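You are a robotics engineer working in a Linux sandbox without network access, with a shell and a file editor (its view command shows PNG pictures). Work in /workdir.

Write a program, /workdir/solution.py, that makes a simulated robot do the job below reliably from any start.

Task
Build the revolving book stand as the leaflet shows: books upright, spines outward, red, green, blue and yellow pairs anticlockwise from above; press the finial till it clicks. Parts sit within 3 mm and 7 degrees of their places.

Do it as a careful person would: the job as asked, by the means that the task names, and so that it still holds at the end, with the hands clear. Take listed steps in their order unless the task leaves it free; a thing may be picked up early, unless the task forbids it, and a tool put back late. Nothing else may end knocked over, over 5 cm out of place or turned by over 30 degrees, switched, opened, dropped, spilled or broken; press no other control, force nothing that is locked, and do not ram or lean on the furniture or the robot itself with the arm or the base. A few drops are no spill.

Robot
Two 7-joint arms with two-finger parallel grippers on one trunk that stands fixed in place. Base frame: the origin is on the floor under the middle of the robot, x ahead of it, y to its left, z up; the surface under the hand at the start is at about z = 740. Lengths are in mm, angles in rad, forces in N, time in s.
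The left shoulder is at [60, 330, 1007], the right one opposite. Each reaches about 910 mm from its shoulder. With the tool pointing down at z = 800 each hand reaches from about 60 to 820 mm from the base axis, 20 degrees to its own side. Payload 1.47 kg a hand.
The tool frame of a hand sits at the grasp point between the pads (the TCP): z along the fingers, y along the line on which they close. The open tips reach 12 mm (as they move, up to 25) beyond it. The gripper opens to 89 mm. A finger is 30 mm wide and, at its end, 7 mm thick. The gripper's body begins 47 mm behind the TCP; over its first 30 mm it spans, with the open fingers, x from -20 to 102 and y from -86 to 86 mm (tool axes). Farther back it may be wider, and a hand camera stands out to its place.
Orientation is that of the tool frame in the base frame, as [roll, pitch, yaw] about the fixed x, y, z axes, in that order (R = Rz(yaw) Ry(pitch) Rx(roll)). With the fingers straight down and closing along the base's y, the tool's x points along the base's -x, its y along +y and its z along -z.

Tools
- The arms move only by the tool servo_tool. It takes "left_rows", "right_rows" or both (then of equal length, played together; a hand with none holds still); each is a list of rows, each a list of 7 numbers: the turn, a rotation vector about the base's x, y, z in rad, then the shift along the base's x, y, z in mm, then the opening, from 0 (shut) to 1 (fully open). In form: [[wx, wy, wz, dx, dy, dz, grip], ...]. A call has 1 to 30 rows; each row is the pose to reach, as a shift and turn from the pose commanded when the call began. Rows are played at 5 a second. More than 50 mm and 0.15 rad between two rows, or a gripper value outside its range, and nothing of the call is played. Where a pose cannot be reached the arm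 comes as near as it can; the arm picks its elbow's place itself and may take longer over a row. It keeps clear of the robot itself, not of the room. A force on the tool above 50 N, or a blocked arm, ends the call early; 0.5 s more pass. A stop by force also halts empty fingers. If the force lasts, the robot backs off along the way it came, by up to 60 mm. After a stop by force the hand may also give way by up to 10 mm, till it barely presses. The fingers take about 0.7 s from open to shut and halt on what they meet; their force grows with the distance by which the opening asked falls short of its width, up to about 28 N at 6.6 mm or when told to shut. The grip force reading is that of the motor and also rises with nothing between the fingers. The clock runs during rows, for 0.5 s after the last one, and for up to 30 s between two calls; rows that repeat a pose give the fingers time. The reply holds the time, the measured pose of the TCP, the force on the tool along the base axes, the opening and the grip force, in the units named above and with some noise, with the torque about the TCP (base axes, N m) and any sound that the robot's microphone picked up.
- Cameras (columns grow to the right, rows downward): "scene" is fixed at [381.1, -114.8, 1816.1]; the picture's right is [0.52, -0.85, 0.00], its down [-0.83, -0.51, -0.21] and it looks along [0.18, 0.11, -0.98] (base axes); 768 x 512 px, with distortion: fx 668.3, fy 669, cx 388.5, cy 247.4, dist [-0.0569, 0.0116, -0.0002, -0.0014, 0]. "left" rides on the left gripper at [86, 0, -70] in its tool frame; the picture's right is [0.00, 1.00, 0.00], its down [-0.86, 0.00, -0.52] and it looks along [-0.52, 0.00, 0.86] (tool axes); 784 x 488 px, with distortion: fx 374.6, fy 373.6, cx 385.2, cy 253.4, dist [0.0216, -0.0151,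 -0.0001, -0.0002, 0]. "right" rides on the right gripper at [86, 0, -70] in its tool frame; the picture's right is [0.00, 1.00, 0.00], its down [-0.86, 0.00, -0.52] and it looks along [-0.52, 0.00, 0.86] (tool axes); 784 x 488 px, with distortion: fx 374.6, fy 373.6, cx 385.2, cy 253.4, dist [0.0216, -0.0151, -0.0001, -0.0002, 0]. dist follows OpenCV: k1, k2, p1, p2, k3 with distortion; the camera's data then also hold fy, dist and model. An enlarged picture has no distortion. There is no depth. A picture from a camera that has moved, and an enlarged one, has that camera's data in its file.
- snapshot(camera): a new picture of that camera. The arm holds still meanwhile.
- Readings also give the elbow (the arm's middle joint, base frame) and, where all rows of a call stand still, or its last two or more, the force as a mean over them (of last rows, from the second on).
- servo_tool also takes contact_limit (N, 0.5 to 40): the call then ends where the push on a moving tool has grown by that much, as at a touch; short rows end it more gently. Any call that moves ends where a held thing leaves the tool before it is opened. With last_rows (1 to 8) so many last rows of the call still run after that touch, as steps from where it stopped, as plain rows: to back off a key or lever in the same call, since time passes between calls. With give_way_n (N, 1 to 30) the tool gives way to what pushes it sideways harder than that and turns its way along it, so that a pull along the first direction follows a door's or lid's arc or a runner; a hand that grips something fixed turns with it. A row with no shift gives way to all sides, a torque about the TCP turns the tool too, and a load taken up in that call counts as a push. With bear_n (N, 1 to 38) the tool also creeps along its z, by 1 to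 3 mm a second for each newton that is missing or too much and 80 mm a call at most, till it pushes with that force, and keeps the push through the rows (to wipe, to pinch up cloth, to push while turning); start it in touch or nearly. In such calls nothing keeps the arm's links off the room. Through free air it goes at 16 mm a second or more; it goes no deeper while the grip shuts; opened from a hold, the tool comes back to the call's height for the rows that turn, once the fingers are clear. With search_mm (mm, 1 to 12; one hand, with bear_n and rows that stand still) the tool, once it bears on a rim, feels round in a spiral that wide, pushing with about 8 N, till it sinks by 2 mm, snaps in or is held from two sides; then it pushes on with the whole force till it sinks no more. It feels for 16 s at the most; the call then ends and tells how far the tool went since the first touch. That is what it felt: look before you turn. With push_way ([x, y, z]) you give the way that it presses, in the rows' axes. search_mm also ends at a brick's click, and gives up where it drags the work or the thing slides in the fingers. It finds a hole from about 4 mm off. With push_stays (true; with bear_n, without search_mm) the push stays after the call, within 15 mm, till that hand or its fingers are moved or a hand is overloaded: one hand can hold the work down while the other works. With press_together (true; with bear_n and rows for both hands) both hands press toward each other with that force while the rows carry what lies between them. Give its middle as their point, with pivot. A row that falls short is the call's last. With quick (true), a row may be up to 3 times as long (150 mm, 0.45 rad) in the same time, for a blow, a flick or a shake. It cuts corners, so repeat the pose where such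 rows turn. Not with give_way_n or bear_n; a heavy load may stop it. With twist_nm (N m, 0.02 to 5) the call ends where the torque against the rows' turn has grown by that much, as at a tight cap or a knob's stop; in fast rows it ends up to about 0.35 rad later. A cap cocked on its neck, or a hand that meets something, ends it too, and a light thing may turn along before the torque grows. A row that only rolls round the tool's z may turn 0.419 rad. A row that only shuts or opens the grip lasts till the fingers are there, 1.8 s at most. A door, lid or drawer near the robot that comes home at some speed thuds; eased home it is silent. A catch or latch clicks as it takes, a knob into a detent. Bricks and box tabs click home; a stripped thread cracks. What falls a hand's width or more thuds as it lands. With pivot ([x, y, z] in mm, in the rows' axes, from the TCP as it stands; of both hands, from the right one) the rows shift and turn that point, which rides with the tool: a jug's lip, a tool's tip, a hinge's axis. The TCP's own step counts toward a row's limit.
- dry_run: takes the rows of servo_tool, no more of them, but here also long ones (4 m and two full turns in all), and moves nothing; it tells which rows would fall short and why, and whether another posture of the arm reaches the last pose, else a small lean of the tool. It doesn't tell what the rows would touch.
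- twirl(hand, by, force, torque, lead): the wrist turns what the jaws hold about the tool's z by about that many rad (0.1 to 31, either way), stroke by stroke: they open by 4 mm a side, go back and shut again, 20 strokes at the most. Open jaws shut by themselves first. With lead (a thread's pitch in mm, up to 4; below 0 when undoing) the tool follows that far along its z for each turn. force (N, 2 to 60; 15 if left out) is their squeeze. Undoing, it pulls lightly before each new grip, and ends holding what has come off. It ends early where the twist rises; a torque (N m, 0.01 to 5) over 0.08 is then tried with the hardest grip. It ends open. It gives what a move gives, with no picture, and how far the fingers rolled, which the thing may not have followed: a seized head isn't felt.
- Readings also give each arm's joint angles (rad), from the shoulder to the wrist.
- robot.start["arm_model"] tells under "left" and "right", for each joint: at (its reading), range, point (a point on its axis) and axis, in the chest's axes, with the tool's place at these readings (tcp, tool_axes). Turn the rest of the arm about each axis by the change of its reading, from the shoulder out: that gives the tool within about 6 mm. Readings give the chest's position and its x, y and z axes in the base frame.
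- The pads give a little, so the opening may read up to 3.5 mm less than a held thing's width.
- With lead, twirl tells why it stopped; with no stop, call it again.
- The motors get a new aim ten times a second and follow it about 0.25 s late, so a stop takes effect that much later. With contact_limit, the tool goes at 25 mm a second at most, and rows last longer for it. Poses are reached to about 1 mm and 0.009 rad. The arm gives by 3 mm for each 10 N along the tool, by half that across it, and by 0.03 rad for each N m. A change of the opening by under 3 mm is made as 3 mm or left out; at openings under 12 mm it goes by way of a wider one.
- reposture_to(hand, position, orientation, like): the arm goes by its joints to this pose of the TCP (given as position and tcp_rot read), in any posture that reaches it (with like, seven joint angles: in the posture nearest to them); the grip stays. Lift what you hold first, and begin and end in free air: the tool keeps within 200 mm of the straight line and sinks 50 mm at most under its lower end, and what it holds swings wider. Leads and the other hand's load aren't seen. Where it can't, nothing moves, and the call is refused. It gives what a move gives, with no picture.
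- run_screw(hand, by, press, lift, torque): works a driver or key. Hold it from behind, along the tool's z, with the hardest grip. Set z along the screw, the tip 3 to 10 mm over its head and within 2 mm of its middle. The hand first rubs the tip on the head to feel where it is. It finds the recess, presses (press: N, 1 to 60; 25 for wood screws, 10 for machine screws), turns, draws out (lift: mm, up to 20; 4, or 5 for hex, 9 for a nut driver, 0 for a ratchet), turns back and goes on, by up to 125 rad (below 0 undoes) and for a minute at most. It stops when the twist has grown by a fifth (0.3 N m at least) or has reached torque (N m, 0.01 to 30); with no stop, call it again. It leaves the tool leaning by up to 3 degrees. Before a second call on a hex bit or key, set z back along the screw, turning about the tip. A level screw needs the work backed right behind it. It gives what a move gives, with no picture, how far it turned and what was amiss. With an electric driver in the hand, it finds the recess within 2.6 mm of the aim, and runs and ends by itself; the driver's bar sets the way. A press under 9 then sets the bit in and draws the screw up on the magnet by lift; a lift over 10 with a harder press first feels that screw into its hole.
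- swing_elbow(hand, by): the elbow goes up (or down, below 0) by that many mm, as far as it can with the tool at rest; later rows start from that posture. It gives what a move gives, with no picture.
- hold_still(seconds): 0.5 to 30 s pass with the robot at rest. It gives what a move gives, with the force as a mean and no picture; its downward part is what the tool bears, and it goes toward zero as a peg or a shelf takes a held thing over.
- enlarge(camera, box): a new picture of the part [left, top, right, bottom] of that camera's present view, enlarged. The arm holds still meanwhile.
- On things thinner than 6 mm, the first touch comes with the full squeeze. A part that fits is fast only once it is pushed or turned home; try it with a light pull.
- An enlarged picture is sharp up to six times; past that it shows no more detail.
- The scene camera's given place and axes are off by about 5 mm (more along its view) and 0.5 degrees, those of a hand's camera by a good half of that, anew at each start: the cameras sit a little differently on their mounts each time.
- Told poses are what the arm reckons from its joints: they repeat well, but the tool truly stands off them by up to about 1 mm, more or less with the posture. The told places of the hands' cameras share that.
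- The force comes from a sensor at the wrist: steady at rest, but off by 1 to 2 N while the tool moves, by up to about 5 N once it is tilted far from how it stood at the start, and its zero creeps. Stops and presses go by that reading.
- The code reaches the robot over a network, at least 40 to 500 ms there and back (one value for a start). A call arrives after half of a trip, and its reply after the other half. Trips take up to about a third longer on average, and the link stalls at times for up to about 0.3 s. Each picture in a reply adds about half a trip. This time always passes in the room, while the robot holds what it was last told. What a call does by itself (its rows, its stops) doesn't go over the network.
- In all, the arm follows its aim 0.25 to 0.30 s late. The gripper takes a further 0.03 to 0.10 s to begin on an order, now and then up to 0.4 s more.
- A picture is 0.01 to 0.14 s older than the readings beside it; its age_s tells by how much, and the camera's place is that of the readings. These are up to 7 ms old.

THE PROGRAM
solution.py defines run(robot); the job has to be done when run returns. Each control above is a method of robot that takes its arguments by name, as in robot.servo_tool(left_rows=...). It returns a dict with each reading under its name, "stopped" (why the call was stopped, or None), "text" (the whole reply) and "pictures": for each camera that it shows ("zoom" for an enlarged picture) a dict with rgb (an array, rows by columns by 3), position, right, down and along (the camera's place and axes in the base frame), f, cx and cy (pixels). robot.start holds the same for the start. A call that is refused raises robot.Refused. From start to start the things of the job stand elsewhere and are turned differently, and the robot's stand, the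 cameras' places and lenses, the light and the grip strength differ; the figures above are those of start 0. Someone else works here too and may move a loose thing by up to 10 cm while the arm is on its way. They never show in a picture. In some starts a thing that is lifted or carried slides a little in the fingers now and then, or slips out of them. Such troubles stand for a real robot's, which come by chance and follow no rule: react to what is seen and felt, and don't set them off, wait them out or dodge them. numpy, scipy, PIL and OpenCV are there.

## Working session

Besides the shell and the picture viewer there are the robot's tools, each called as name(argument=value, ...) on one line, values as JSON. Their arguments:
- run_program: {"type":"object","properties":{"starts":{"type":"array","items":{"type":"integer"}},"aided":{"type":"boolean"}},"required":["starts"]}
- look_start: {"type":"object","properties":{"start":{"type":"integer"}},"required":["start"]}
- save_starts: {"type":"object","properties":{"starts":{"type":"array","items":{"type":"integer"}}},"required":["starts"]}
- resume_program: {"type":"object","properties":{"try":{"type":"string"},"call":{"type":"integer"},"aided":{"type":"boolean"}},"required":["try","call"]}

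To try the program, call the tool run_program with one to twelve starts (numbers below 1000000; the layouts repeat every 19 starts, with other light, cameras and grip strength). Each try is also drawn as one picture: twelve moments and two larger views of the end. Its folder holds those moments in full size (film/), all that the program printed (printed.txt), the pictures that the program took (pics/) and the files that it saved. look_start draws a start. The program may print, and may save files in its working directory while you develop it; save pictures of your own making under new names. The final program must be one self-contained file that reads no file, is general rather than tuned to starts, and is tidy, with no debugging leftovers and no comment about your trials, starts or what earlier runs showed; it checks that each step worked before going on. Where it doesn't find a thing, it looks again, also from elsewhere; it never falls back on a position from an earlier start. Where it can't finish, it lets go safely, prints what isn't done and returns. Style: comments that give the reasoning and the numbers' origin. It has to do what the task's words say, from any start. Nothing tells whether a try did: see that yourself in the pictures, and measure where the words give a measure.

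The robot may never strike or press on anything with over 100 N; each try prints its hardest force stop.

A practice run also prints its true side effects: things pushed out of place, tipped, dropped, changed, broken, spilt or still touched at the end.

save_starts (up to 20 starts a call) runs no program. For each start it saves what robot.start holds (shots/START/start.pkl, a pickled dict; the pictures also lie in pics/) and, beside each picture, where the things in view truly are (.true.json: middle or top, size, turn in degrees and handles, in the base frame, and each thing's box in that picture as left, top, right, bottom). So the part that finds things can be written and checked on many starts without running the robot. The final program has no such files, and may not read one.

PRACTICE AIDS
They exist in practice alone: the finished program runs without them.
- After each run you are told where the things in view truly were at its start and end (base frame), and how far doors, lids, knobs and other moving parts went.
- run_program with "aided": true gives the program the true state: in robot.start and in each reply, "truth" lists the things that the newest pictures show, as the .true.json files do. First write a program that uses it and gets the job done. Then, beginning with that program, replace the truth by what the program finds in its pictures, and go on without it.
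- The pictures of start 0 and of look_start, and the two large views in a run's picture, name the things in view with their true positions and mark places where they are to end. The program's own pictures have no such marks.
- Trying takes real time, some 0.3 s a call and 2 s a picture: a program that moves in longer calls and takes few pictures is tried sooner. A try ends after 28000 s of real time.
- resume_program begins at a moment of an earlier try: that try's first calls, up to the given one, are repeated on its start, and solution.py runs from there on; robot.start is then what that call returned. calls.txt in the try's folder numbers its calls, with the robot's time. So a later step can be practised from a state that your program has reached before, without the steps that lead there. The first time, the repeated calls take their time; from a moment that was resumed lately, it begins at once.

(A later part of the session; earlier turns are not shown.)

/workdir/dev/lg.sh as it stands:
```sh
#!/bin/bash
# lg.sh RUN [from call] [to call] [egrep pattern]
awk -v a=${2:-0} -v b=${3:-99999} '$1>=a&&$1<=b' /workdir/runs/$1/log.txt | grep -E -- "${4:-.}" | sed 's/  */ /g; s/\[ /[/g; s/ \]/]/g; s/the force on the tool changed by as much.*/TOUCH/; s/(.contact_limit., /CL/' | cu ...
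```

run_program(starts=[173,174,175,176,177,178,179,180,181,182,183,184])

```text
start 173: the program ran to its end; ended at 1147 s after 833 calls; force stops 0; side effects: none; picture: runs/052_start173/film.png
truly, at the start (base frame, mm): weighted foot middle [488.0, -44.0, 818.0], turned 7.0 degrees; bearing ring middle [524.0, 178.0, 752.0], turned 60.0 degrees; lower deck middle [518.0, 293.0, 795.0], turned -90.0 degrees; top deck middle [352.0, 293.0, 759.0], turned -90.0 degrees; partition middle [305.0, 145.0, 792.0], turned -90.0 degrees; turned post middle [349.0, -175.0, 799.0], turned -102.0 degrees; miniature book middle [509.0, -265.0, 783.0], turned -99.0 degrees; miniature book middle [377.0, -434.0, 775.0], turned 89.0 degrees; partition middle [347.0, 145.0, 792.0], turned -90.0 degrees; turned post middle [338.0, -230.0, 799.0], turned -102.0 degrees; miniature book middle [431.0, -189.0, 783.0], turned -106.0 degrees; miniature book middle [485.0, -379.0, 783.0], turned -98.0 degrees; partition middle [389.0, 145.0, 792.0], turned -90.0 degrees; turned post middle [326.0, -285.0, 799.0], turned -102.0 degrees; miniature book middle [377.0, -311.0, 783.0], turned -44.0 degrees; miniature book middle [521.0, -208.0, 783.0], turned -104.0 degrees
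truly, at the end (base frame, mm): weighted foot middle [488.0, -44.0, 818.0], turned 7.0 degrees; bearing ring middle [488.0, -44.0, 762.0], turned 55.0 degrees; lower deck middle [488.0, -44.0, 813.0], turned -89.0 degrees; top deck middle [489.0, -44.0, 873.0], turned -89.0 degrees; partition middle [476.0, -89.0, 815.0], turned -89.0 degrees; turned post middle [555.0, -108.0, 821.0], turned -11.0 degrees; miniature book middle [444.0, -53.0, 816.0], turned -89.0 degrees; miniature book middle [444.0, -84.0, 816.0], turned -89.0 degrees; partition middle [445.0, -32.0, 815.0], turned 2.0 degrees; turned post middle [424.0, -111.0, 821.0], turned 146.0 degrees; miniature book middle [529.0, -88.0, 816.0], turned 1.0 degrees; miniature book middle [497.0, -88.0, 816.0], turned 1.0 degrees; partition middle [532.0, -56.0, 815.0], turned 1.0 degrees; turned post middle [552.0, 23.0, 821.0], turned -101.0 degrees; miniature book middle [532.0, -3.0, 816.0], turned 91.0 degrees; miniature book middle [533.0, -35.0, 816.0], turned 91.0 degrees

start 174: the program ran to its end; ended at 1416 s after 894 calls; force stops 0; side effects: none; picture: runs/052_start174/film.png
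truly, at the start (base frame, mm): weighted foot middle [517.0, -57.0, 818.0], turned -95.0 degrees; bearing ring middle [605.0, 69.0, 752.0], turned 31.0 degrees; lower deck middle [621.0, 208.0, 795.0], turned -90.0 degrees; top deck middle [452.0, 243.0, 759.0], turned -90.0 degrees; partition middle [405.0, 95.0, 792.0], turned -90.0 degrees; turned post middle [430.0, -241.0, 799.0], turned -90.0 degrees; miniature book middle [574.0, -300.0, 783.0], turned 53.0 degrees; miniature book middle [484.0, -350.0, 783.0], turned -105.0 degrees; partition middle [447.0, 95.0, 792.0], turned -90.0 degrees; turned post middle [430.0, -297.0, 799.0], turned -90.0 degrees; miniature book middle [513.0, -238.0, 783.0], turned -94.0 degrees; miniature book middle [605.0, -412.0, 783.0], turned -86.0 degrees; partition middle [489.0, 95.0, 792.0], turned -90.0 degrees; turned post middle [430.0, -353.0, 799.0], turned -90.0 degrees; miniature book middle [398.0, -480.0, 775.0], turned -14.0 degrees; miniature book middle [605.0, -238.0, 783.0], turned -92.0 degrees
truly, at the end (base frame, mm): weighted foot middle [508.0, -66.0, 818.0], turned -97.0 degrees; bearing ring middle [507.0, -66.0, 762.0], turned 42.0 degrees; lower deck middle [508.0, -66.0, 813.0], turned -88.0 degrees; top deck middle [508.0, -65.0, 873.0], turned -88.0 degrees; miniature book middle [464.0, -106.0, 816.0], turned -89.0 degrees; partition middle [551.0, -78.0, 815.0], turned 2.0 degrees; miniature book middle [549.0, -109.0, 816.0], turned 2.0 degrees; miniature book middle [518.0, -110.0, 816.0], turned 2.0 degrees; partition middle [464.0, -53.0, 815.0], turned 2.0 degrees; partition middle [496.0, -110.0, 815.0], turned -89.0 degrees; turned post middle [574.0, -128.0, 821.0], turned 24.0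 degrees; finial middle [508.0, -66.0, 900.0], turned 90.0 degrees

start 175: the program ran to its end; ended at 1330 s after 958 calls; force stops 0; side effects: none; picture: runs/052_start175/film.png
truly, at the start (base frame, mm): weighted foot middle [490.0, -143.0, 818.0], turned -19.0 degrees; bearing ring middle [468.0, 72.0, 752.0], turned -146.0 degrees; lower deck middle [515.0, 195.0, 795.0], turned -92.0 degrees; top deck middle [349.0, 200.0, 759.0], turned -92.0 degrees; partition middle [298.0, 54.0, 792.0], turned -92.0 degrees; turned post middle [330.0, -291.0, 799.0], turned -90.0 degrees; miniature book middle [505.0, -346.0, 783.0], turned -87.0 degrees; miniature book middle [584.0, -463.0, 775.0], turned 162.0 degrees; partition middle [340.0, 53.0, 792.0], turned -92.0 degrees; turned post middle [330.0, -347.0, 799.0], turned -90.0 degrees; miniature book middle [413.0, -288.0, 783.0], turned -94.0 degrees; miniature book middle [352.0, -539.0, 775.0], turned -153.0 degrees; partition middle [382.0, 51.0, 792.0], turned -92.0 degrees; turned post middle [330.0, -403.0, 799.0], turned -90.0 degrees; miniature book middle [413.0, -462.0, 783.0], turned -88.0 degrees; miniature book middle [505.0, -288.0, 783.0], turned -92.0 degrees
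truly, at the end (base frame, mm): weighted foot middle [467.0, -124.0, 818.0], turned -24.0 degrees; lower deck middle [467.0, -124.0, 813.0], turned -88.0 degrees; top deck middle [468.0, -124.0, 873.0], turned -88.0 degrees; partition middle [423.0, -112.0, 815.0], turned 2.0 degrees; turned post middle [405.0, -191.0, 821.0], turned 115.0 degrees; miniature book middle [423.0, -133.0, 816.0], turned -88.0 degrees; miniature book middle [425.0, -165.0, 816.0], turned -88.0 degrees; partition middle [479.0, -79.0, 815.0], turned 92.0 degrees; turned post middle [399.0, -61.0, 821.0], turned 26.0 degrees; miniature book middle [477.0, -167.0, 816.0], turned 2.0 degrees; miniature book middle [509.0, -167.0, 816.0], turned 2.0 degrees; partition middle [512.0, -136.0, 815.0], turned -178.0 degrees; miniature book middle [511.0, -82.0, 816.0], turned 92.0 degrees; miniature book middle [512.0, -114.0, 816.0], turned 92.0 degrees; partition middle [456.0, -168.0, 815.0], turned -88.0 degrees; turned post middle [535.0, -186.0, 821.0], turned 69.0 degrees
partition 1, attempt 1: the partition slipped out of the fingers
yellow book 1, attempt 1: the yellow book slipped out of the fingers

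start 176: the program ran to its end; ended at 1215 s after 897 calls; force stops 0; side effects: none; picture: runs/052_start176/film.png
truly, at the start (base frame, mm): weighted foot middle [555.0, -121.0, 818.0], turned -94.0 degrees; bearing ring middle [578.0, 79.0, 752.0], turned -179.0 degrees; lower deck middle [568.0, 193.0, 795.0], turned -90.0 degrees; top deck middle [402.0, 193.0, 759.0], turned -90.0 degrees; partition middle [355.0, 45.0, 792.0], turned -90.0 degrees; turned post middle [380.0, -291.0, 799.0], turned -90.0 degrees; miniature book middle [555.0, -346.0, 783.0], turned -87.0 degrees; miniature book middle [437.0, -528.0, 775.0], turned -6.0 degrees; partition middle [397.0, 45.0, 792.0], turned -90.0 degrees; turned post middle [380.0, -347.0, 799.0], turned -90.0 degrees; miniature book middle [438.0, -284.0, 783.0], turned 106.0 degrees; miniature book middle [510.0, -531.0, 775.0], turned -97.0 degrees; partition middle [439.0, 45.0, 792.0], turned -90.0 degrees; turned post middle [380.0, -403.0, 799.0], turned -90.0 degrees; miniature book middle [418.0, -401.0, 783.0], turned 171.0 degrees; miniature book middle [555.0, -288.0, 783.0], turned -92.0 degrees
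truly, at the end (base frame, mm): lower deck middle [460.0, -131.0, 813.0], turned -88.0 degrees; top deck middle [461.0, -130.0, 873.0], turned -88.0 degrees; turned post middle [398.0, -197.0, 821.0], turned 137.0 degrees; miniature book middle [416.0, -139.0, 816.0], turned -88.0 degrees; miniature book middle [416.0, -171.0, 816.0], turned -88.0 degrees; turned post middle [394.0, -68.0, 821.0], turned 9.0 degrees; partition middle [504.0, -143.0, 815.0], turned 2.0 degrees; turned post middle [524.0, -63.0, 821.0], turned -43.0 degrees; miniature book middle [505.0, -121.0, 816.0], turned 92.0 degrees; miniature book middle [505.0, -90.0, 816.0], turned 92.0 degrees; turned post middle [527.0, -194.0, 821.0], turned 47.0 degrees; finial middle [460.0, -131.0, 900.0], turned -19.0 degrees; book board middle [475.0, -375.0, 749.0], turned -90.0 degrees; polishing cloth middle [604.0, -684.0, 767.0], its own corners [[589.0, -669.0, 741.0], [626.0, -777.0, 748.0], [628.0, -625.0, 792.0], [626.0, -566.0, 741.0]], 19% lying open

start 177: the program ran to its end; ended at 1460 s after 903 calls; force stops 0; side effects: none; picture: runs/052_start177/film.png
truly, at the start (base frame, mm): weighted foot middle [548.0, 8.0, 818.0], turned 163.0 degrees; bearing ring middle [581.0, 205.0, 752.0], turned -94.0 degrees; lower deck middle [615.0, 351.0, 795.0], turned -94.0 degrees; top deck middle [449.0, 363.0, 759.0], turned -94.0 degrees; partition middle [392.0, 219.0, 792.0], turned -94.0 degrees; turned post middle [430.0, -141.0, 799.0], turned -90.0 degrees; miniature book middle [605.0, -196.0, 783.0], turned -87.0 degrees; miniature book middle [588.0, -246.0, 783.0], turned -65.0 degrees; partition middle [434.0, 216.0, 792.0], turned -94.0 degrees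; turned post middle [430.0, -197.0, 799.0], turned -90.0 degrees; miniature book middle [513.0, -138.0, 783.0], turned -94.0 degrees; miniature book middle [390.0, -388.0, 775.0], turned 78.0 degrees; partition middle [476.0, 213.0, 792.0], turned -94.0 degrees; turned post middle [430.0, -253.0, 799.0], turned -90.0 degrees; miniature book middle [590.0, -381.0, 775.0], turned -94.0 degrees; miniature book middle [605.0, -138.0, 783.0], turned -92.0 degrees
truly, at the end (base frame, mm): weighted foot middle [478.0, 8.0, 818.0], turned 165.0 degrees; lower deck middle [478.0, 8.0, 813.0], turned -89.0 degrees; top deck middle [478.0, 8.0, 873.0], turned -89.0 degrees; turned post middle [544.0, -56.0, 821.0], turned 1.0 degrees; miniature book middle [434.0, -32.0, 816.0], turned -89.0 degrees; miniature book middle [433.0, -1.0, 816.0], turned -89.0 degrees; partition middle [491.0, 52.0, 815.0], turned -89.0 degrees; turned post middle [412.0, 72.0, 821.0], turned 24.0 degrees; miniature book middle [486.0, -36.0, 816.0], turned 1.0 degrees; turned post middle [414.0, -58.0, 821.0], turned 68.0 degrees; miniature book middle [523.0, 48.0, 816.0], turned 91.0 degrees; turned post middle [542.0, 74.0, 821.0], turned -67.0 degrees; miniature book middle [438.0, 52.0, 816.0], turned -179.0 degrees; miniature book middle [470.0, 53.0, 816.0], turned -180.0 degrees; finial middle [478.0, 8.0, 900.0], turned -157.0 degrees
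blue book 1, attempt 1: the blue book slipped out of the fingers

start 178: the program ran to its end; ended at 1348 s after 879 calls; force stops 0; side effects: none; picture: runs/052_start178/film.png
truly, at the start (base frame, mm): weighted foot middle [494.0, -128.0, 818.0], turned -74.0 degrees; bearing ring middle [477.0, 42.0, 752.0], turned -96.0 degrees; lower deck middle [516.0, 187.0, 795.0], turned -96.0 degrees; top deck middle [351.0, 205.0, 759.0], turned -96.0 degrees; partition middle [288.0, 62.0, 792.0], turned -96.0 degrees; turned post middle [330.0, -291.0, 799.0], turned -90.0 degrees; miniature book middle [505.0, -346.0, 783.0], turned -87.0 degrees; miniature book middle [587.0, -417.0, 775.0], turned -2.0 degrees; partition middle [330.0, 58.0, 792.0], turned -96.0 degrees; turned post middle [330.0, -347.0, 799.0], turned -90.0 degrees; miniature book middle [413.0, -288.0, 783.0], turned -94.0 degrees; miniature book middle [605.0, -503.0, 775.0], turned 60.0 degrees; partition middle [372.0, 53.0, 792.0], turned -96.0 degrees; turned post middle [330.0, -403.0, 799.0], turned -90.0 degrees; miniature book middle [376.0, -539.0, 775.0], turned 56.0 degrees; miniature book middle [505.0, -288.0, 783.0], turned -92.0 degrees
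truly, at the end (base frame, mm): weighted foot middle [478.0, -112.0, 818.0], turned -76.0 degrees; lower deck middle [478.0, -111.0, 813.0], turned -91.0 degrees; top deck middle [478.0, -112.0, 873.0], turned -91.0 degrees; partition middle [464.0, -155.0, 815.0], turned -91.0 degrees; turned post middle [414.0, -46.0, 821.0], turned 22.0 degrees; miniature book middle [433.0, -118.0, 816.0], turned -91.0 degrees; miniature book middle [433.0, -150.0, 816.0], turned -91.0 degrees; partition middle [434.0, -97.0, 815.0], turned 179.0 degrees; miniature book middle [518.0, -157.0, 816.0], turned -1.0 degrees; miniature book middle [486.0, -156.0, 816.0], turned -1.0 degrees; partition middle [522.0, -125.0, 815.0], turned -1.0 degrees; miniature book middle [523.0, -72.0, 816.0], turned 89.0 degrees; miniature book middle [523.0, -103.0, 816.0], turned 89.0 degrees; partition middle [492.0, -68.0, 815.0], turned 89.0 degrees; turned post middle [412.0, -175.0, 821.0], turned 134.0 degrees; miniature book middle [439.0, -66.0, 816.0], turned 179.0 degrees
partition 3, attempt 1: the partition does not sit in its place

start 179: the program ran to its end; ended at 1469 s after 896 calls; force stops 0; side effects: none; picture: runs/052_start179/film.png
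truly, at the start (base frame, mm): weighted foot middle [612.0, -104.0, 818.0], turned 174.0 degrees; bearing ring middle [602.0, 68.0, 752.0], turned 19.0 degrees; lower deck middle [618.0, 243.0, 795.0], turned -90.0 degrees; top deck middle [452.0, 243.0, 759.0], turned -90.0 degrees; partition middle [405.0, 95.0, 792.0], turned -90.0 degrees; turned post middle [430.0, -241.0, 799.0], turned -90.0 degrees; miniature book middle [573.0, -315.0, 783.0], turned 23.0 degrees; miniature book middle [521.0, -394.0, 783.0], turned -57.0 degrees; partition middle [447.0, 95.0, 792.0], turned -90.0 degrees; turned post middle [430.0, -297.0, 799.0], turned -90.0 degrees; miniature book middle [513.0, -238.0, 783.0], turned -94.0 degrees; miniature book middle [698.0, -340.0, 775.0], turned 159.0 degrees; partition middle [489.0, 95.0, 792.0], turned -90.0 degrees; turned post middle [430.0, -353.0, 799.0], turned -90.0 degrees; miniature book middle [365.0, -484.0, 775.0], turned -98.0 degrees; miniature book middle [605.0, -238.0, 783.0], turned -92.0 degrees
truly, at the end (base frame, mm): weighted foot middle [521.0, -71.0, 818.0], turned 172.0 degrees; bearing ring middle [521.0, -71.0, 762.0], turned 21.0 degrees; lower deck middle [521.0, -71.0, 813.0], turned -91.0 degrees; top deck middle [521.0, -71.0, 873.0], turned -91.0 degrees; turned post middle [458.0, -5.0, 821.0], turned 22.0 degrees; miniature book middle [476.0, -77.0, 816.0], turned -91.0 degrees; miniature book middle [475.0, -109.0, 816.0], turned -92.0 degrees; miniature book middle [560.0, -116.0, 816.0], turned -1.0 degrees; miniature book middle [528.0, -115.0, 816.0], turned -1.0 degrees; partition middle [535.0, -27.0, 815.0], turned 89.0 degrees; miniature book middle [566.0, -64.0, 816.0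], turned 89.0 degrees; partition middle [506.0, -114.0, 815.0], turned -91.0 degrees; turned post middle [455.0, -134.0, 821.0], turned 110.0 degrees; finial middle [521.0, -71.0, 900.0], turned -128.0 degrees
the lower deck, attempt 1: the finial is not where it was seen

start 180: the program ran to its end; ended at 1556 s after 953 calls; force stops 0; side effects: none; picture: runs/052_start180/film.png
truly, at the start (base frame, mm): weighted foot middle [383.0, -83.0, 818.0], turned -71.0 degrees; bearing ring middle [490.0, 105.0, 752.0], turned -156.0 degrees; lower deck middle [518.0, 243.0, 795.0], turned -90.0 degrees; top deck middle [352.0, 243.0, 759.0], turned -90.0 degrees; partition middle [305.0, 95.0, 792.0], turned -90.0 degrees; turned post middle [330.0, -241.0, 799.0], turned -90.0 degrees; miniature book middle [505.0, -296.0, 783.0], turned -87.0 degrees; miniature book middle [425.0, -413.0, 783.0], turned -72.0 degrees; partition middle [347.0, 95.0, 792.0], turned -90.0 degrees; turned post middle [330.0, -297.0, 799.0], turned -90.0 degrees; miniature book middle [430.0, -236.0, 783.0], turned 131.0 degrees; miniature book middle [505.0, -412.0, 783.0], turned -86.0 degrees; partition middle [389.0, 95.0, 792.0], turned -90.0 degrees; turned post middle [330.0, -353.0, 799.0], turned -90.0 degrees; miniature book middle [593.0, -366.0, 775.0], turned -157.0 degrees; miniature book middle [505.0, -238.0, 783.0], turned -92.0 degrees
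truly, at the end (base frame, mm): weighted foot middle [383.0, -83.0, 818.0], turned -71.0 degrees; lower deck middle [383.0, -83.0, 813.0], turned -88.0 degrees; top deck middle [383.0, -84.0, 873.0], turned -88.0 degrees; turned post middle [450.0, -146.0, 821.0], turned 2.0 degrees; miniature book middle [339.0, -92.0, 816.0], turned -88.0 degrees; miniature book middle [339.0, -125.0, 816.0], turned -88.0 degrees; partition middle [395.0, -38.0, 815.0], turned 92.0 degrees; turned post middle [315.0, -21.0, 821.0], turned 24.0 degrees; miniature book middle [424.0, -126.0, 816.0], turned 2.0 degrees; partition middle [427.0, -95.0, 815.0], turned 2.0 degrees; turned post middle [321.0, -150.0, 821.0], turned 137.0 degrees; miniature book middle [427.0, -73.0, 816.0], turned 92.0 degrees; miniature book middle [427.0, -41.0, 816.0], turned 92.0 degrees; partition middle [339.0, -72.0, 815.0], turned 2.0 degrees; turned post middle [445.0, -16.0, 821.0], turned -66.0 degrees; miniature book middle [373.0, -39.0, 816.0], turned -178.0 degrees
green book 1, attempt 1: the green book slipped out of the fingers
yellow book 1, attempt 1: the yellow book slipped out of the fingers
the finial, attempt 1: the finial slipped out of the fingers

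start 181: the program ran to its end; ended at 1305 s after 844 calls; force stops 0; side effects: none; picture: runs/052_start181/film.png
truly, at the start (base frame, mm): weighted foot middle [447.0, -92.0, 818.0], turned -87.0 degrees; bearing ring middle [297.0, 4.0, 744.0], turned 33.0 degrees; lower deck middle [518.0, 243.0, 795.0], turned -90.0 degrees; top deck middle [352.0, 243.0, 759.0], turned -90.0 degrees; partition middle [305.0, 95.0, 792.0], turned -90.0 degrees; turned post middle [330.0, -241.0, 799.0], turned -90.0 degrees; miniature book middle [505.0, -296.0, 783.0], turned -87.0 degrees; miniature book middle [278.0, -476.0, 775.0], turned 27.0 degrees; partition middle [347.0, 95.0, 792.0], turned -90.0 degrees; turned post middle [330.0, -297.0, 799.0], turned -90.0 degrees; miniature book middle [413.0, -238.0, 783.0], turned -94.0 degrees; miniature book middle [592.0, -353.0, 775.0], turned 6.0 degrees; partition middle [389.0, 95.0, 792.0], turned -90.0 degrees; turned post middle [330.0, -353.0, 799.0], turned -90.0 degrees; miniature book middle [445.0, -351.0, 783.0], turned -24.0 degrees; miniature book middle [505.0, -238.0, 783.0], turned -92.0 degrees
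truly, at the end (base frame, mm): weighted foot middle [447.0, -92.0, 818.0], turned -87.0 degrees; bearing ring middle [447.0, -92.0, 762.0], turned 34.0 degrees; lower deck middle [447.0, -92.0, 813.0], turned -89.0 degrees; top deck middle [448.0, -92.0, 873.0], turned -89.0 degrees; partition middle [434.0, -136.0, 815.0], turned -90.0 degrees; turned post middle [513.0, -156.0, 821.0], turned 0.0 degrees; miniature book middle [403.0, -131.0, 816.0], turned -90.0 degrees; miniature book middle [402.0, -100.0, 816.0], turned -90.0 degrees; partition middle [460.0, -48.0, 815.0], turned 90.0 degrees; turned post middle [382.0, -28.0, 821.0], turned 24.0 degrees; miniature book middle [487.0, -135.0, 816.0], turned 0.0 degrees; partition middle [404.0, -79.0, 815.0], turned 1.0 degrees; turned post middle [383.0, -157.0, 821.0], turned 112.0 degrees; partition middle [491.0, -105.0, 815.0], turned 1.0 degrees; turned post middle [511.0, -26.0, 821.0], turned -67.0 degrees; miniature book middle [408.0, -47.0, 816.0], turned -179.0 degrees

start 182: the program ran to its end; ended at 1553 s after 836 calls; force stops 0; side effects: none; picture: runs/052_start182/film.png
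truly, at the start (base frame, mm): weighted foot middle [459.0, -75.0, 818.0], turned -171.0 degrees; bearing ring middle [595.0, 3.0, 744.0], turned 5.0 degrees; lower deck middle [565.0, 263.0, 795.0], turned -88.0 degrees; top deck middle [399.0, 257.0, 759.0], turned -88.0 degrees; partition middle [357.0, 108.0, 792.0], turned -88.0 degrees; turned post middle [380.0, -241.0, 799.0], turned -90.0 degrees; miniature book middle [555.0, -296.0, 783.0], turned -87.0 degrees; miniature book middle [463.0, -354.0, 783.0], turned -93.0 degrees; partition middle [399.0, 109.0, 792.0], turned -88.0 degrees; turned post middle [380.0, -297.0, 799.0], turned -90.0 degrees; miniature book middle [463.0, -238.0, 783.0], turned -94.0 degrees; miniature book middle [349.0, -480.0, 775.0], turned 75.0 degrees; partition middle [441.0, 111.0, 792.0], turned -88.0 degrees; turned post middle [380.0, -353.0, 799.0], turned -90.0 degrees; miniature book middle [463.0, -412.0, 783.0], turned -88.0 degrees; miniature book middle [555.0, -238.0, 783.0], turned -92.0 degrees
truly, at the end (base frame, mm): lower deck middle [459.0, -75.0, 813.0], turned -89.0 degrees; top deck middle [459.0, -75.0, 873.0], turned -89.0 degrees; partition middle [472.0, -31.0, 815.0], turned 91.0 degrees; turned post middle [393.0, -11.0, 821.0], turned 24.0 degrees; miniature book middle [414.0, -83.0, 816.0], turned -89.0 degrees; miniature book middle [414.0, -115.0, 816.0], turned -90.0 degrees; partition middle [503.0, -88.0, 815.0], turned 1.0 degrees; turned post middle [525.0, -139.0, 821.0], turned 23.0 degrees; partition middle [415.0, -62.0, 815.0], turned 1.0 degrees; turned post middle [523.0, -9.0, 821.0], turned -67.0 degrees; miniature book middle [503.0, -35.0, 816.0], turned 91.0 degrees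; miniature book middle [503.0, -66.0, 816.0], turned 91.0 degrees; turned post middle [395.0, -140.0, 821.0], turned 113.0 degrees; miniature book middle [419.0, -30.0, 816.0], turned -180.0 degrees; miniature book middle [451.0, -30.0, 816.0], turned -179.0 degrees; finial middle [459.0, -75.0, 900.0], turned 3.0 degrees

start 183: the program ran to its end; ended at 1497 s after 918 calls; force stops 0; side effects: none; picture: runs/052_start183/film.png
truly, at the start (base frame, mm): weighted foot middle [602.0, -36.0, 818.0], turned 57.0 degrees; bearing ring middle [576.0, 130.0, 752.0], turned -56.0 degrees; lower deck middle [624.0, 293.0, 795.0], turned -92.0 degrees; top deck middle [458.0, 298.0, 759.0], turned -92.0 degrees; partition middle [406.0, 152.0, 792.0], turned -92.0 degrees; turned post middle [430.0, -191.0, 799.0], turned -90.0 degrees; miniature book middle [591.0, -260.0, 783.0], turned -75.0 degrees; miniature book middle [471.0, -303.0, 783.0], turned -168.0 degrees; partition middle [448.0, 150.0, 792.0], turned -92.0 degrees; turned post middle [430.0, -247.0, 799.0], turned -90.0 degrees; miniature book middle [478.0, -198.0, 783.0], turned 89.0 degrees; miniature book middle [368.0, -328.0, 775.0], turned 174.0 degrees; partition middle [490.0, 149.0, 792.0], turned -92.0 degrees; turned post middle [430.0, -303.0, 799.0], turned -90.0 degrees; miniature book middle [591.0, -314.0, 783.0], turned 101.0 degrees; miniature book middle [605.0, -188.0, 783.0], turned -92.0 degrees
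truly, at the end (base frame, mm): weighted foot middle [521.0, -52.0, 818.0], turned 60.0 degrees; lower deck middle [521.0, -51.0, 813.0], turned -87.0 degrees; top deck middle [521.0, -52.0, 873.0], turned -88.0 degrees; partition middle [477.0, -40.0, 815.0], turned 3.0 degrees; turned post middle [589.0, -114.0, 821.0], turned -111.0 degrees; miniature book middle [476.0, -61.0, 816.0], turned -88.0 degrees; miniature book middle [478.0, -93.0, 816.0], turned -87.0 degrees; miniature book middle [563.0, -95.0, 816.0], turned 2.0 degrees; miniature book middle [531.0, -97.0, 816.0], turned 2.0 degrees; turned post middle [453.0, 11.0, 821.0], turned 25.0 degrees; partition middle [509.0, -96.0, 815.0], turned -88.0 degrees; turned post middle [459.0, -119.0, 821.0], turned 92.0 degrees; miniature book middle [480.0, -8.0, 816.0], turned -178.0 degrees; finial middle [521.0, -52.0, 900.0], turned -173.0 degrees
the top deck, attempt 1: the top deck is not where it was seen

start 184: the program ran to its end; ended at 1147 s after 845 calls; force stops 0; side effects: none; picture: runs/052_start184/film.png
truly, at the start (base frame, mm): weighted foot middle [550.0, -133.0, 818.0], turned 36.0 degrees; bearing ring middle [652.0, 14.0, 752.0], turned 97.0 degrees; lower deck middle [668.0, 193.0, 795.0], turned -90.0 degrees; top deck middle [502.0, 193.0, 759.0], turned -90.0 degrees; partition middle [455.0, 45.0, 792.0], turned -90.0 degrees; turned post middle [477.0, -291.0, 799.0], turned -90.0 degrees; miniature book middle [652.0, -347.0, 783.0], turned -87.0 degrees; miniature book middle [745.0, -426.0, 775.0], turned -161.0 degrees; partition middle [497.0, 45.0, 792.0], turned -90.0 degrees; turned post middle [477.0, -347.0, 799.0], turned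 -90.0 degrees; miniature book middle [525.0, -291.0, 783.0], turned -42.0 degrees; miniature book middle [610.0, -431.0, 783.0], turned -67.0 degrees; partition middle [539.0, 45.0, 792.0], turned -90.0 degrees; turned post middle [476.0, -403.0, 799.0], turned -90.0 degrees; miniature book middle [522.0, -458.0, 783.0], turned 77.0 degrees; miniature book middle [652.0, -289.0, 783.0], turned -92.0 degrees
truly, at the end (base frame, mm): lower deck middle [477.0, -112.0, 813.0], turned -88.0 degrees; top deck middle [477.0, -113.0, 873.0], turned -89.0 degrees; partition middle [520.0, -125.0, 815.0], turned 2.0 degrees; turned post middle [540.0, -45.0, 821.0], turned -44.0 degrees; miniature book middle [432.0, -121.0, 816.0], turned -89.0 degrees; miniature book middle [433.0, -154.0, 816.0], turned -89.0 degrees; turned post middle [414.0, -179.0, 821.0], turned 91.0 degrees; turned post middle [410.0, -49.0, 821.0], turned 46.0 degrees; miniature book middle [521.0, -71.0, 816.0], turned 91.0 degrees; miniature book middle [521.0, -103.0, 816.0], turned 91.0 degrees; turned post middle [544.0, -176.0, 821.0], turned -112.0 degrees; finial middle [477.0, -113.0, 900.0], turned 90.0 degrees
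```

```bash
cd /workdir && cp -r src keep/src_052 && export OMP_NUM_THREADS=1 && ls runs/052_start173 | head -30 && ls runs/052_start173/film && cat dev/acc.py | head -50 && python3 dev/acc.py 052 | tail -20; W=200 dev/lg.sh 052_start178 0 900 'STEP|PRINT' | head -30
```

```text
calls.txt
ck_0.pkl
ck_110.pkl
ck_139.pkl
ck_173.pkl
ck_204.pkl
ck_237.pkl
ck_265.pkl
ck_295.pkl
ck_324.pkl
ck_353.pkl
ck_383.pkl
ck_420.pkl
ck_457.pkl
ck_498.pkl
ck_53.pkl
ck_557.pkl
ck_597.pkl
ck_634.pkl
ck_670.pkl
ck_712.pkl
ck_720.pkl
ck_723.pkl
ck_725.pkl
ck_727.pkl
ck_729.pkl
ck_732.pkl
ck_735.pkl
ck_738.pkl
ck_740.pkl
00_0s.png
01_45s.png
02_96s.png
03_130s.png
04_187s.png
05_267s.png
06_373s.png
07_519s.png
08_714s.png
09_837s.png
10_980s.png
11_1147s.png
"""acc.py RUN...: own book measurements (before>after push) and true offsets on the deck"""
import sys,pickle,re,glob,numpy as np
np.set_printoptions(precision=1,suppress=True,linewidth=200)
for d in sorted(sum((glob.glob('/workdir/runs/'+a+'*') for a in sys.argv[1:]),[])):
    out=[];cur=None
    for l in open(d+'/log.txt'):
        if ' STEP ' in l:
            cur=[] if 'book' in l and 'checking' not in l else None
            if cur is not None: out.append(cur)
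        if 'SEE_BOOK' in l and cur is not None: cur.append([float(x) for x in re.findall(r'-?\d+\.\d*',l.split('SEE_BOOK')[1])])
    print(d[-11:],' '.join('%.1f>%.1f(%.0f)'%(c[0][1],c[-1][1],c[-1][3]) for c in out if c))
52_start173 -0.5>-0.3(-0) 0.1>0.0(-0) 0.2>-0.0(0) -0.1>0.4(-0) 0.5>0.5(0) 0.3>0.3(-0) -0.5>-0.6(-0) 0.6>-0.4(0)
52_start174 -0.4>0.1(0) -0.2>0.3(-1) 0.5>0.6(0) 1.3>0.1(0) 0.6>-0.1(-0) 0.5>0.3(-0) -0.4>-0.4(0) -0.6>0.1(0)
52_start175 -1.1>-0.3(-0) 0.3>0.1(-0) -0.1>-0.1(0) 0.1>0.0(-0) 0.1>-0.0(0) 0.3>0.1(-0) -1.0>-0.3(0) 0.3>-0.1(-0)
52_start176 0.0>-0.2(-0) -0.0>0.1(-0) -0.1>-0.4(0) 0.5>0.1(-0) 0.6>-0.3(0) 0.3>-0.5(0) 0.0>-0.5(1) 0.4>0.1(0)
52_start177 0.4>0.1(-0) 0.2>0.0(-0) -0.7>-0.0(0) 0.5>0.4(-1) 0.1>0.5(-0) -0.1>-0.2(-0) -0.6>-0.8(0) -0.6>-0.4(-0)
52_start178 -0.4>-0.6(-0) -0.4>-0.1(-0) 0.4>0.3(0) 0.6>0.6(-0) -0.2>1.0(-0) 0.1>0.4(-0) 0.0>0.0(-0) 0.3>0.0(-0)
52_start179 -0.6>0.1(-0) 0.2>0.3(-1) 0.9>0.3(0) 0.6>0.3(-0) -0.5>-0.4(-0) 0.9>-0.1(-0) -1.1>-0.5(-0) -0.3>-0.0(-0)
52_start180 0.3>-0.2(-1) -0.0>0.2(-0) 0.2>-0.1(-0) 0.3>0.3(-0) 0.3>0.4(-0) 0.6>0.6(-0) 0.5>0.4(0) -0.0>0.5(-1)
52_start181 -0.3>0.2(-0) 0.2>-0.1(-0) -0.1>-0.3(0) 0.6>0.2(-0) 0.1>-0.1(-0) 1.1>0.3(0) 0.1>0.1(-0) 0.0>-0.6(0)
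52_start182 -0.6>-0.1(0) -0.5>0.0(-0) 0.1>-0.2(0) 1.4>0.8(-0) 0.1>-0.2(0) 0.5>-0.2(-0) -0.5>-0.6(-0) 0.3>-0.4(-1)
52_start183 -0.2>0.0(-0) 0.2>-0.2(-0) 0.4>0.2(-0) 0.7>0.5(-0) -0.3>-0.2(-0) 0.7>0.3(-0) -0.8>-1.6(-1) -0.2>-0.0(-0)
52_start184 0.3>-0.3(-0) 0.7>1.1(-0) -0.3>-0.1(-0) 0.7>0.4(-1) -0.7>0.1(-0) 0.4>0.4(-0) -0.2>-0.4(0) -0.5>-0.3(-0)
0 0 STEP looking the kit over
43 102 STEP the foot
66 152 STEP the bearing ring
93 187 STEP the lower deck
147 272 STEP setting up the right camera
175 317 STEP partition 1
205 369 STEP partition 2
238 412 STEP partition 3
267 451 PRINT partition 3, attempt 1: the partition does not sit in its place
309 507 STEP partition 4
338 544 STEP post 1
368 586 STEP post 2
396 623 STEP post 3
425 662 STEP post 4
454 699 STEP red book 1
491 752 STEP red book 2
528 808 STEP green book 1
565 862 STEP green book 2
604 921 STEP blue book 1
646 985 STEP blue book 2
682 1037 STEP yellow book 1
718 1091 STEP yellow book 2
759 1151 STEP checking the posts
767 1165 STEP checking yellow book 2
770 1174 STEP checking yellow book 1
772 1175 STEP checking blue book 2
774 1179 STEP checking blue book 1
776 1181 STEP checking green book 2
778 1185 STEP checking green book 1
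780 1186 STEP checking red book 2
```

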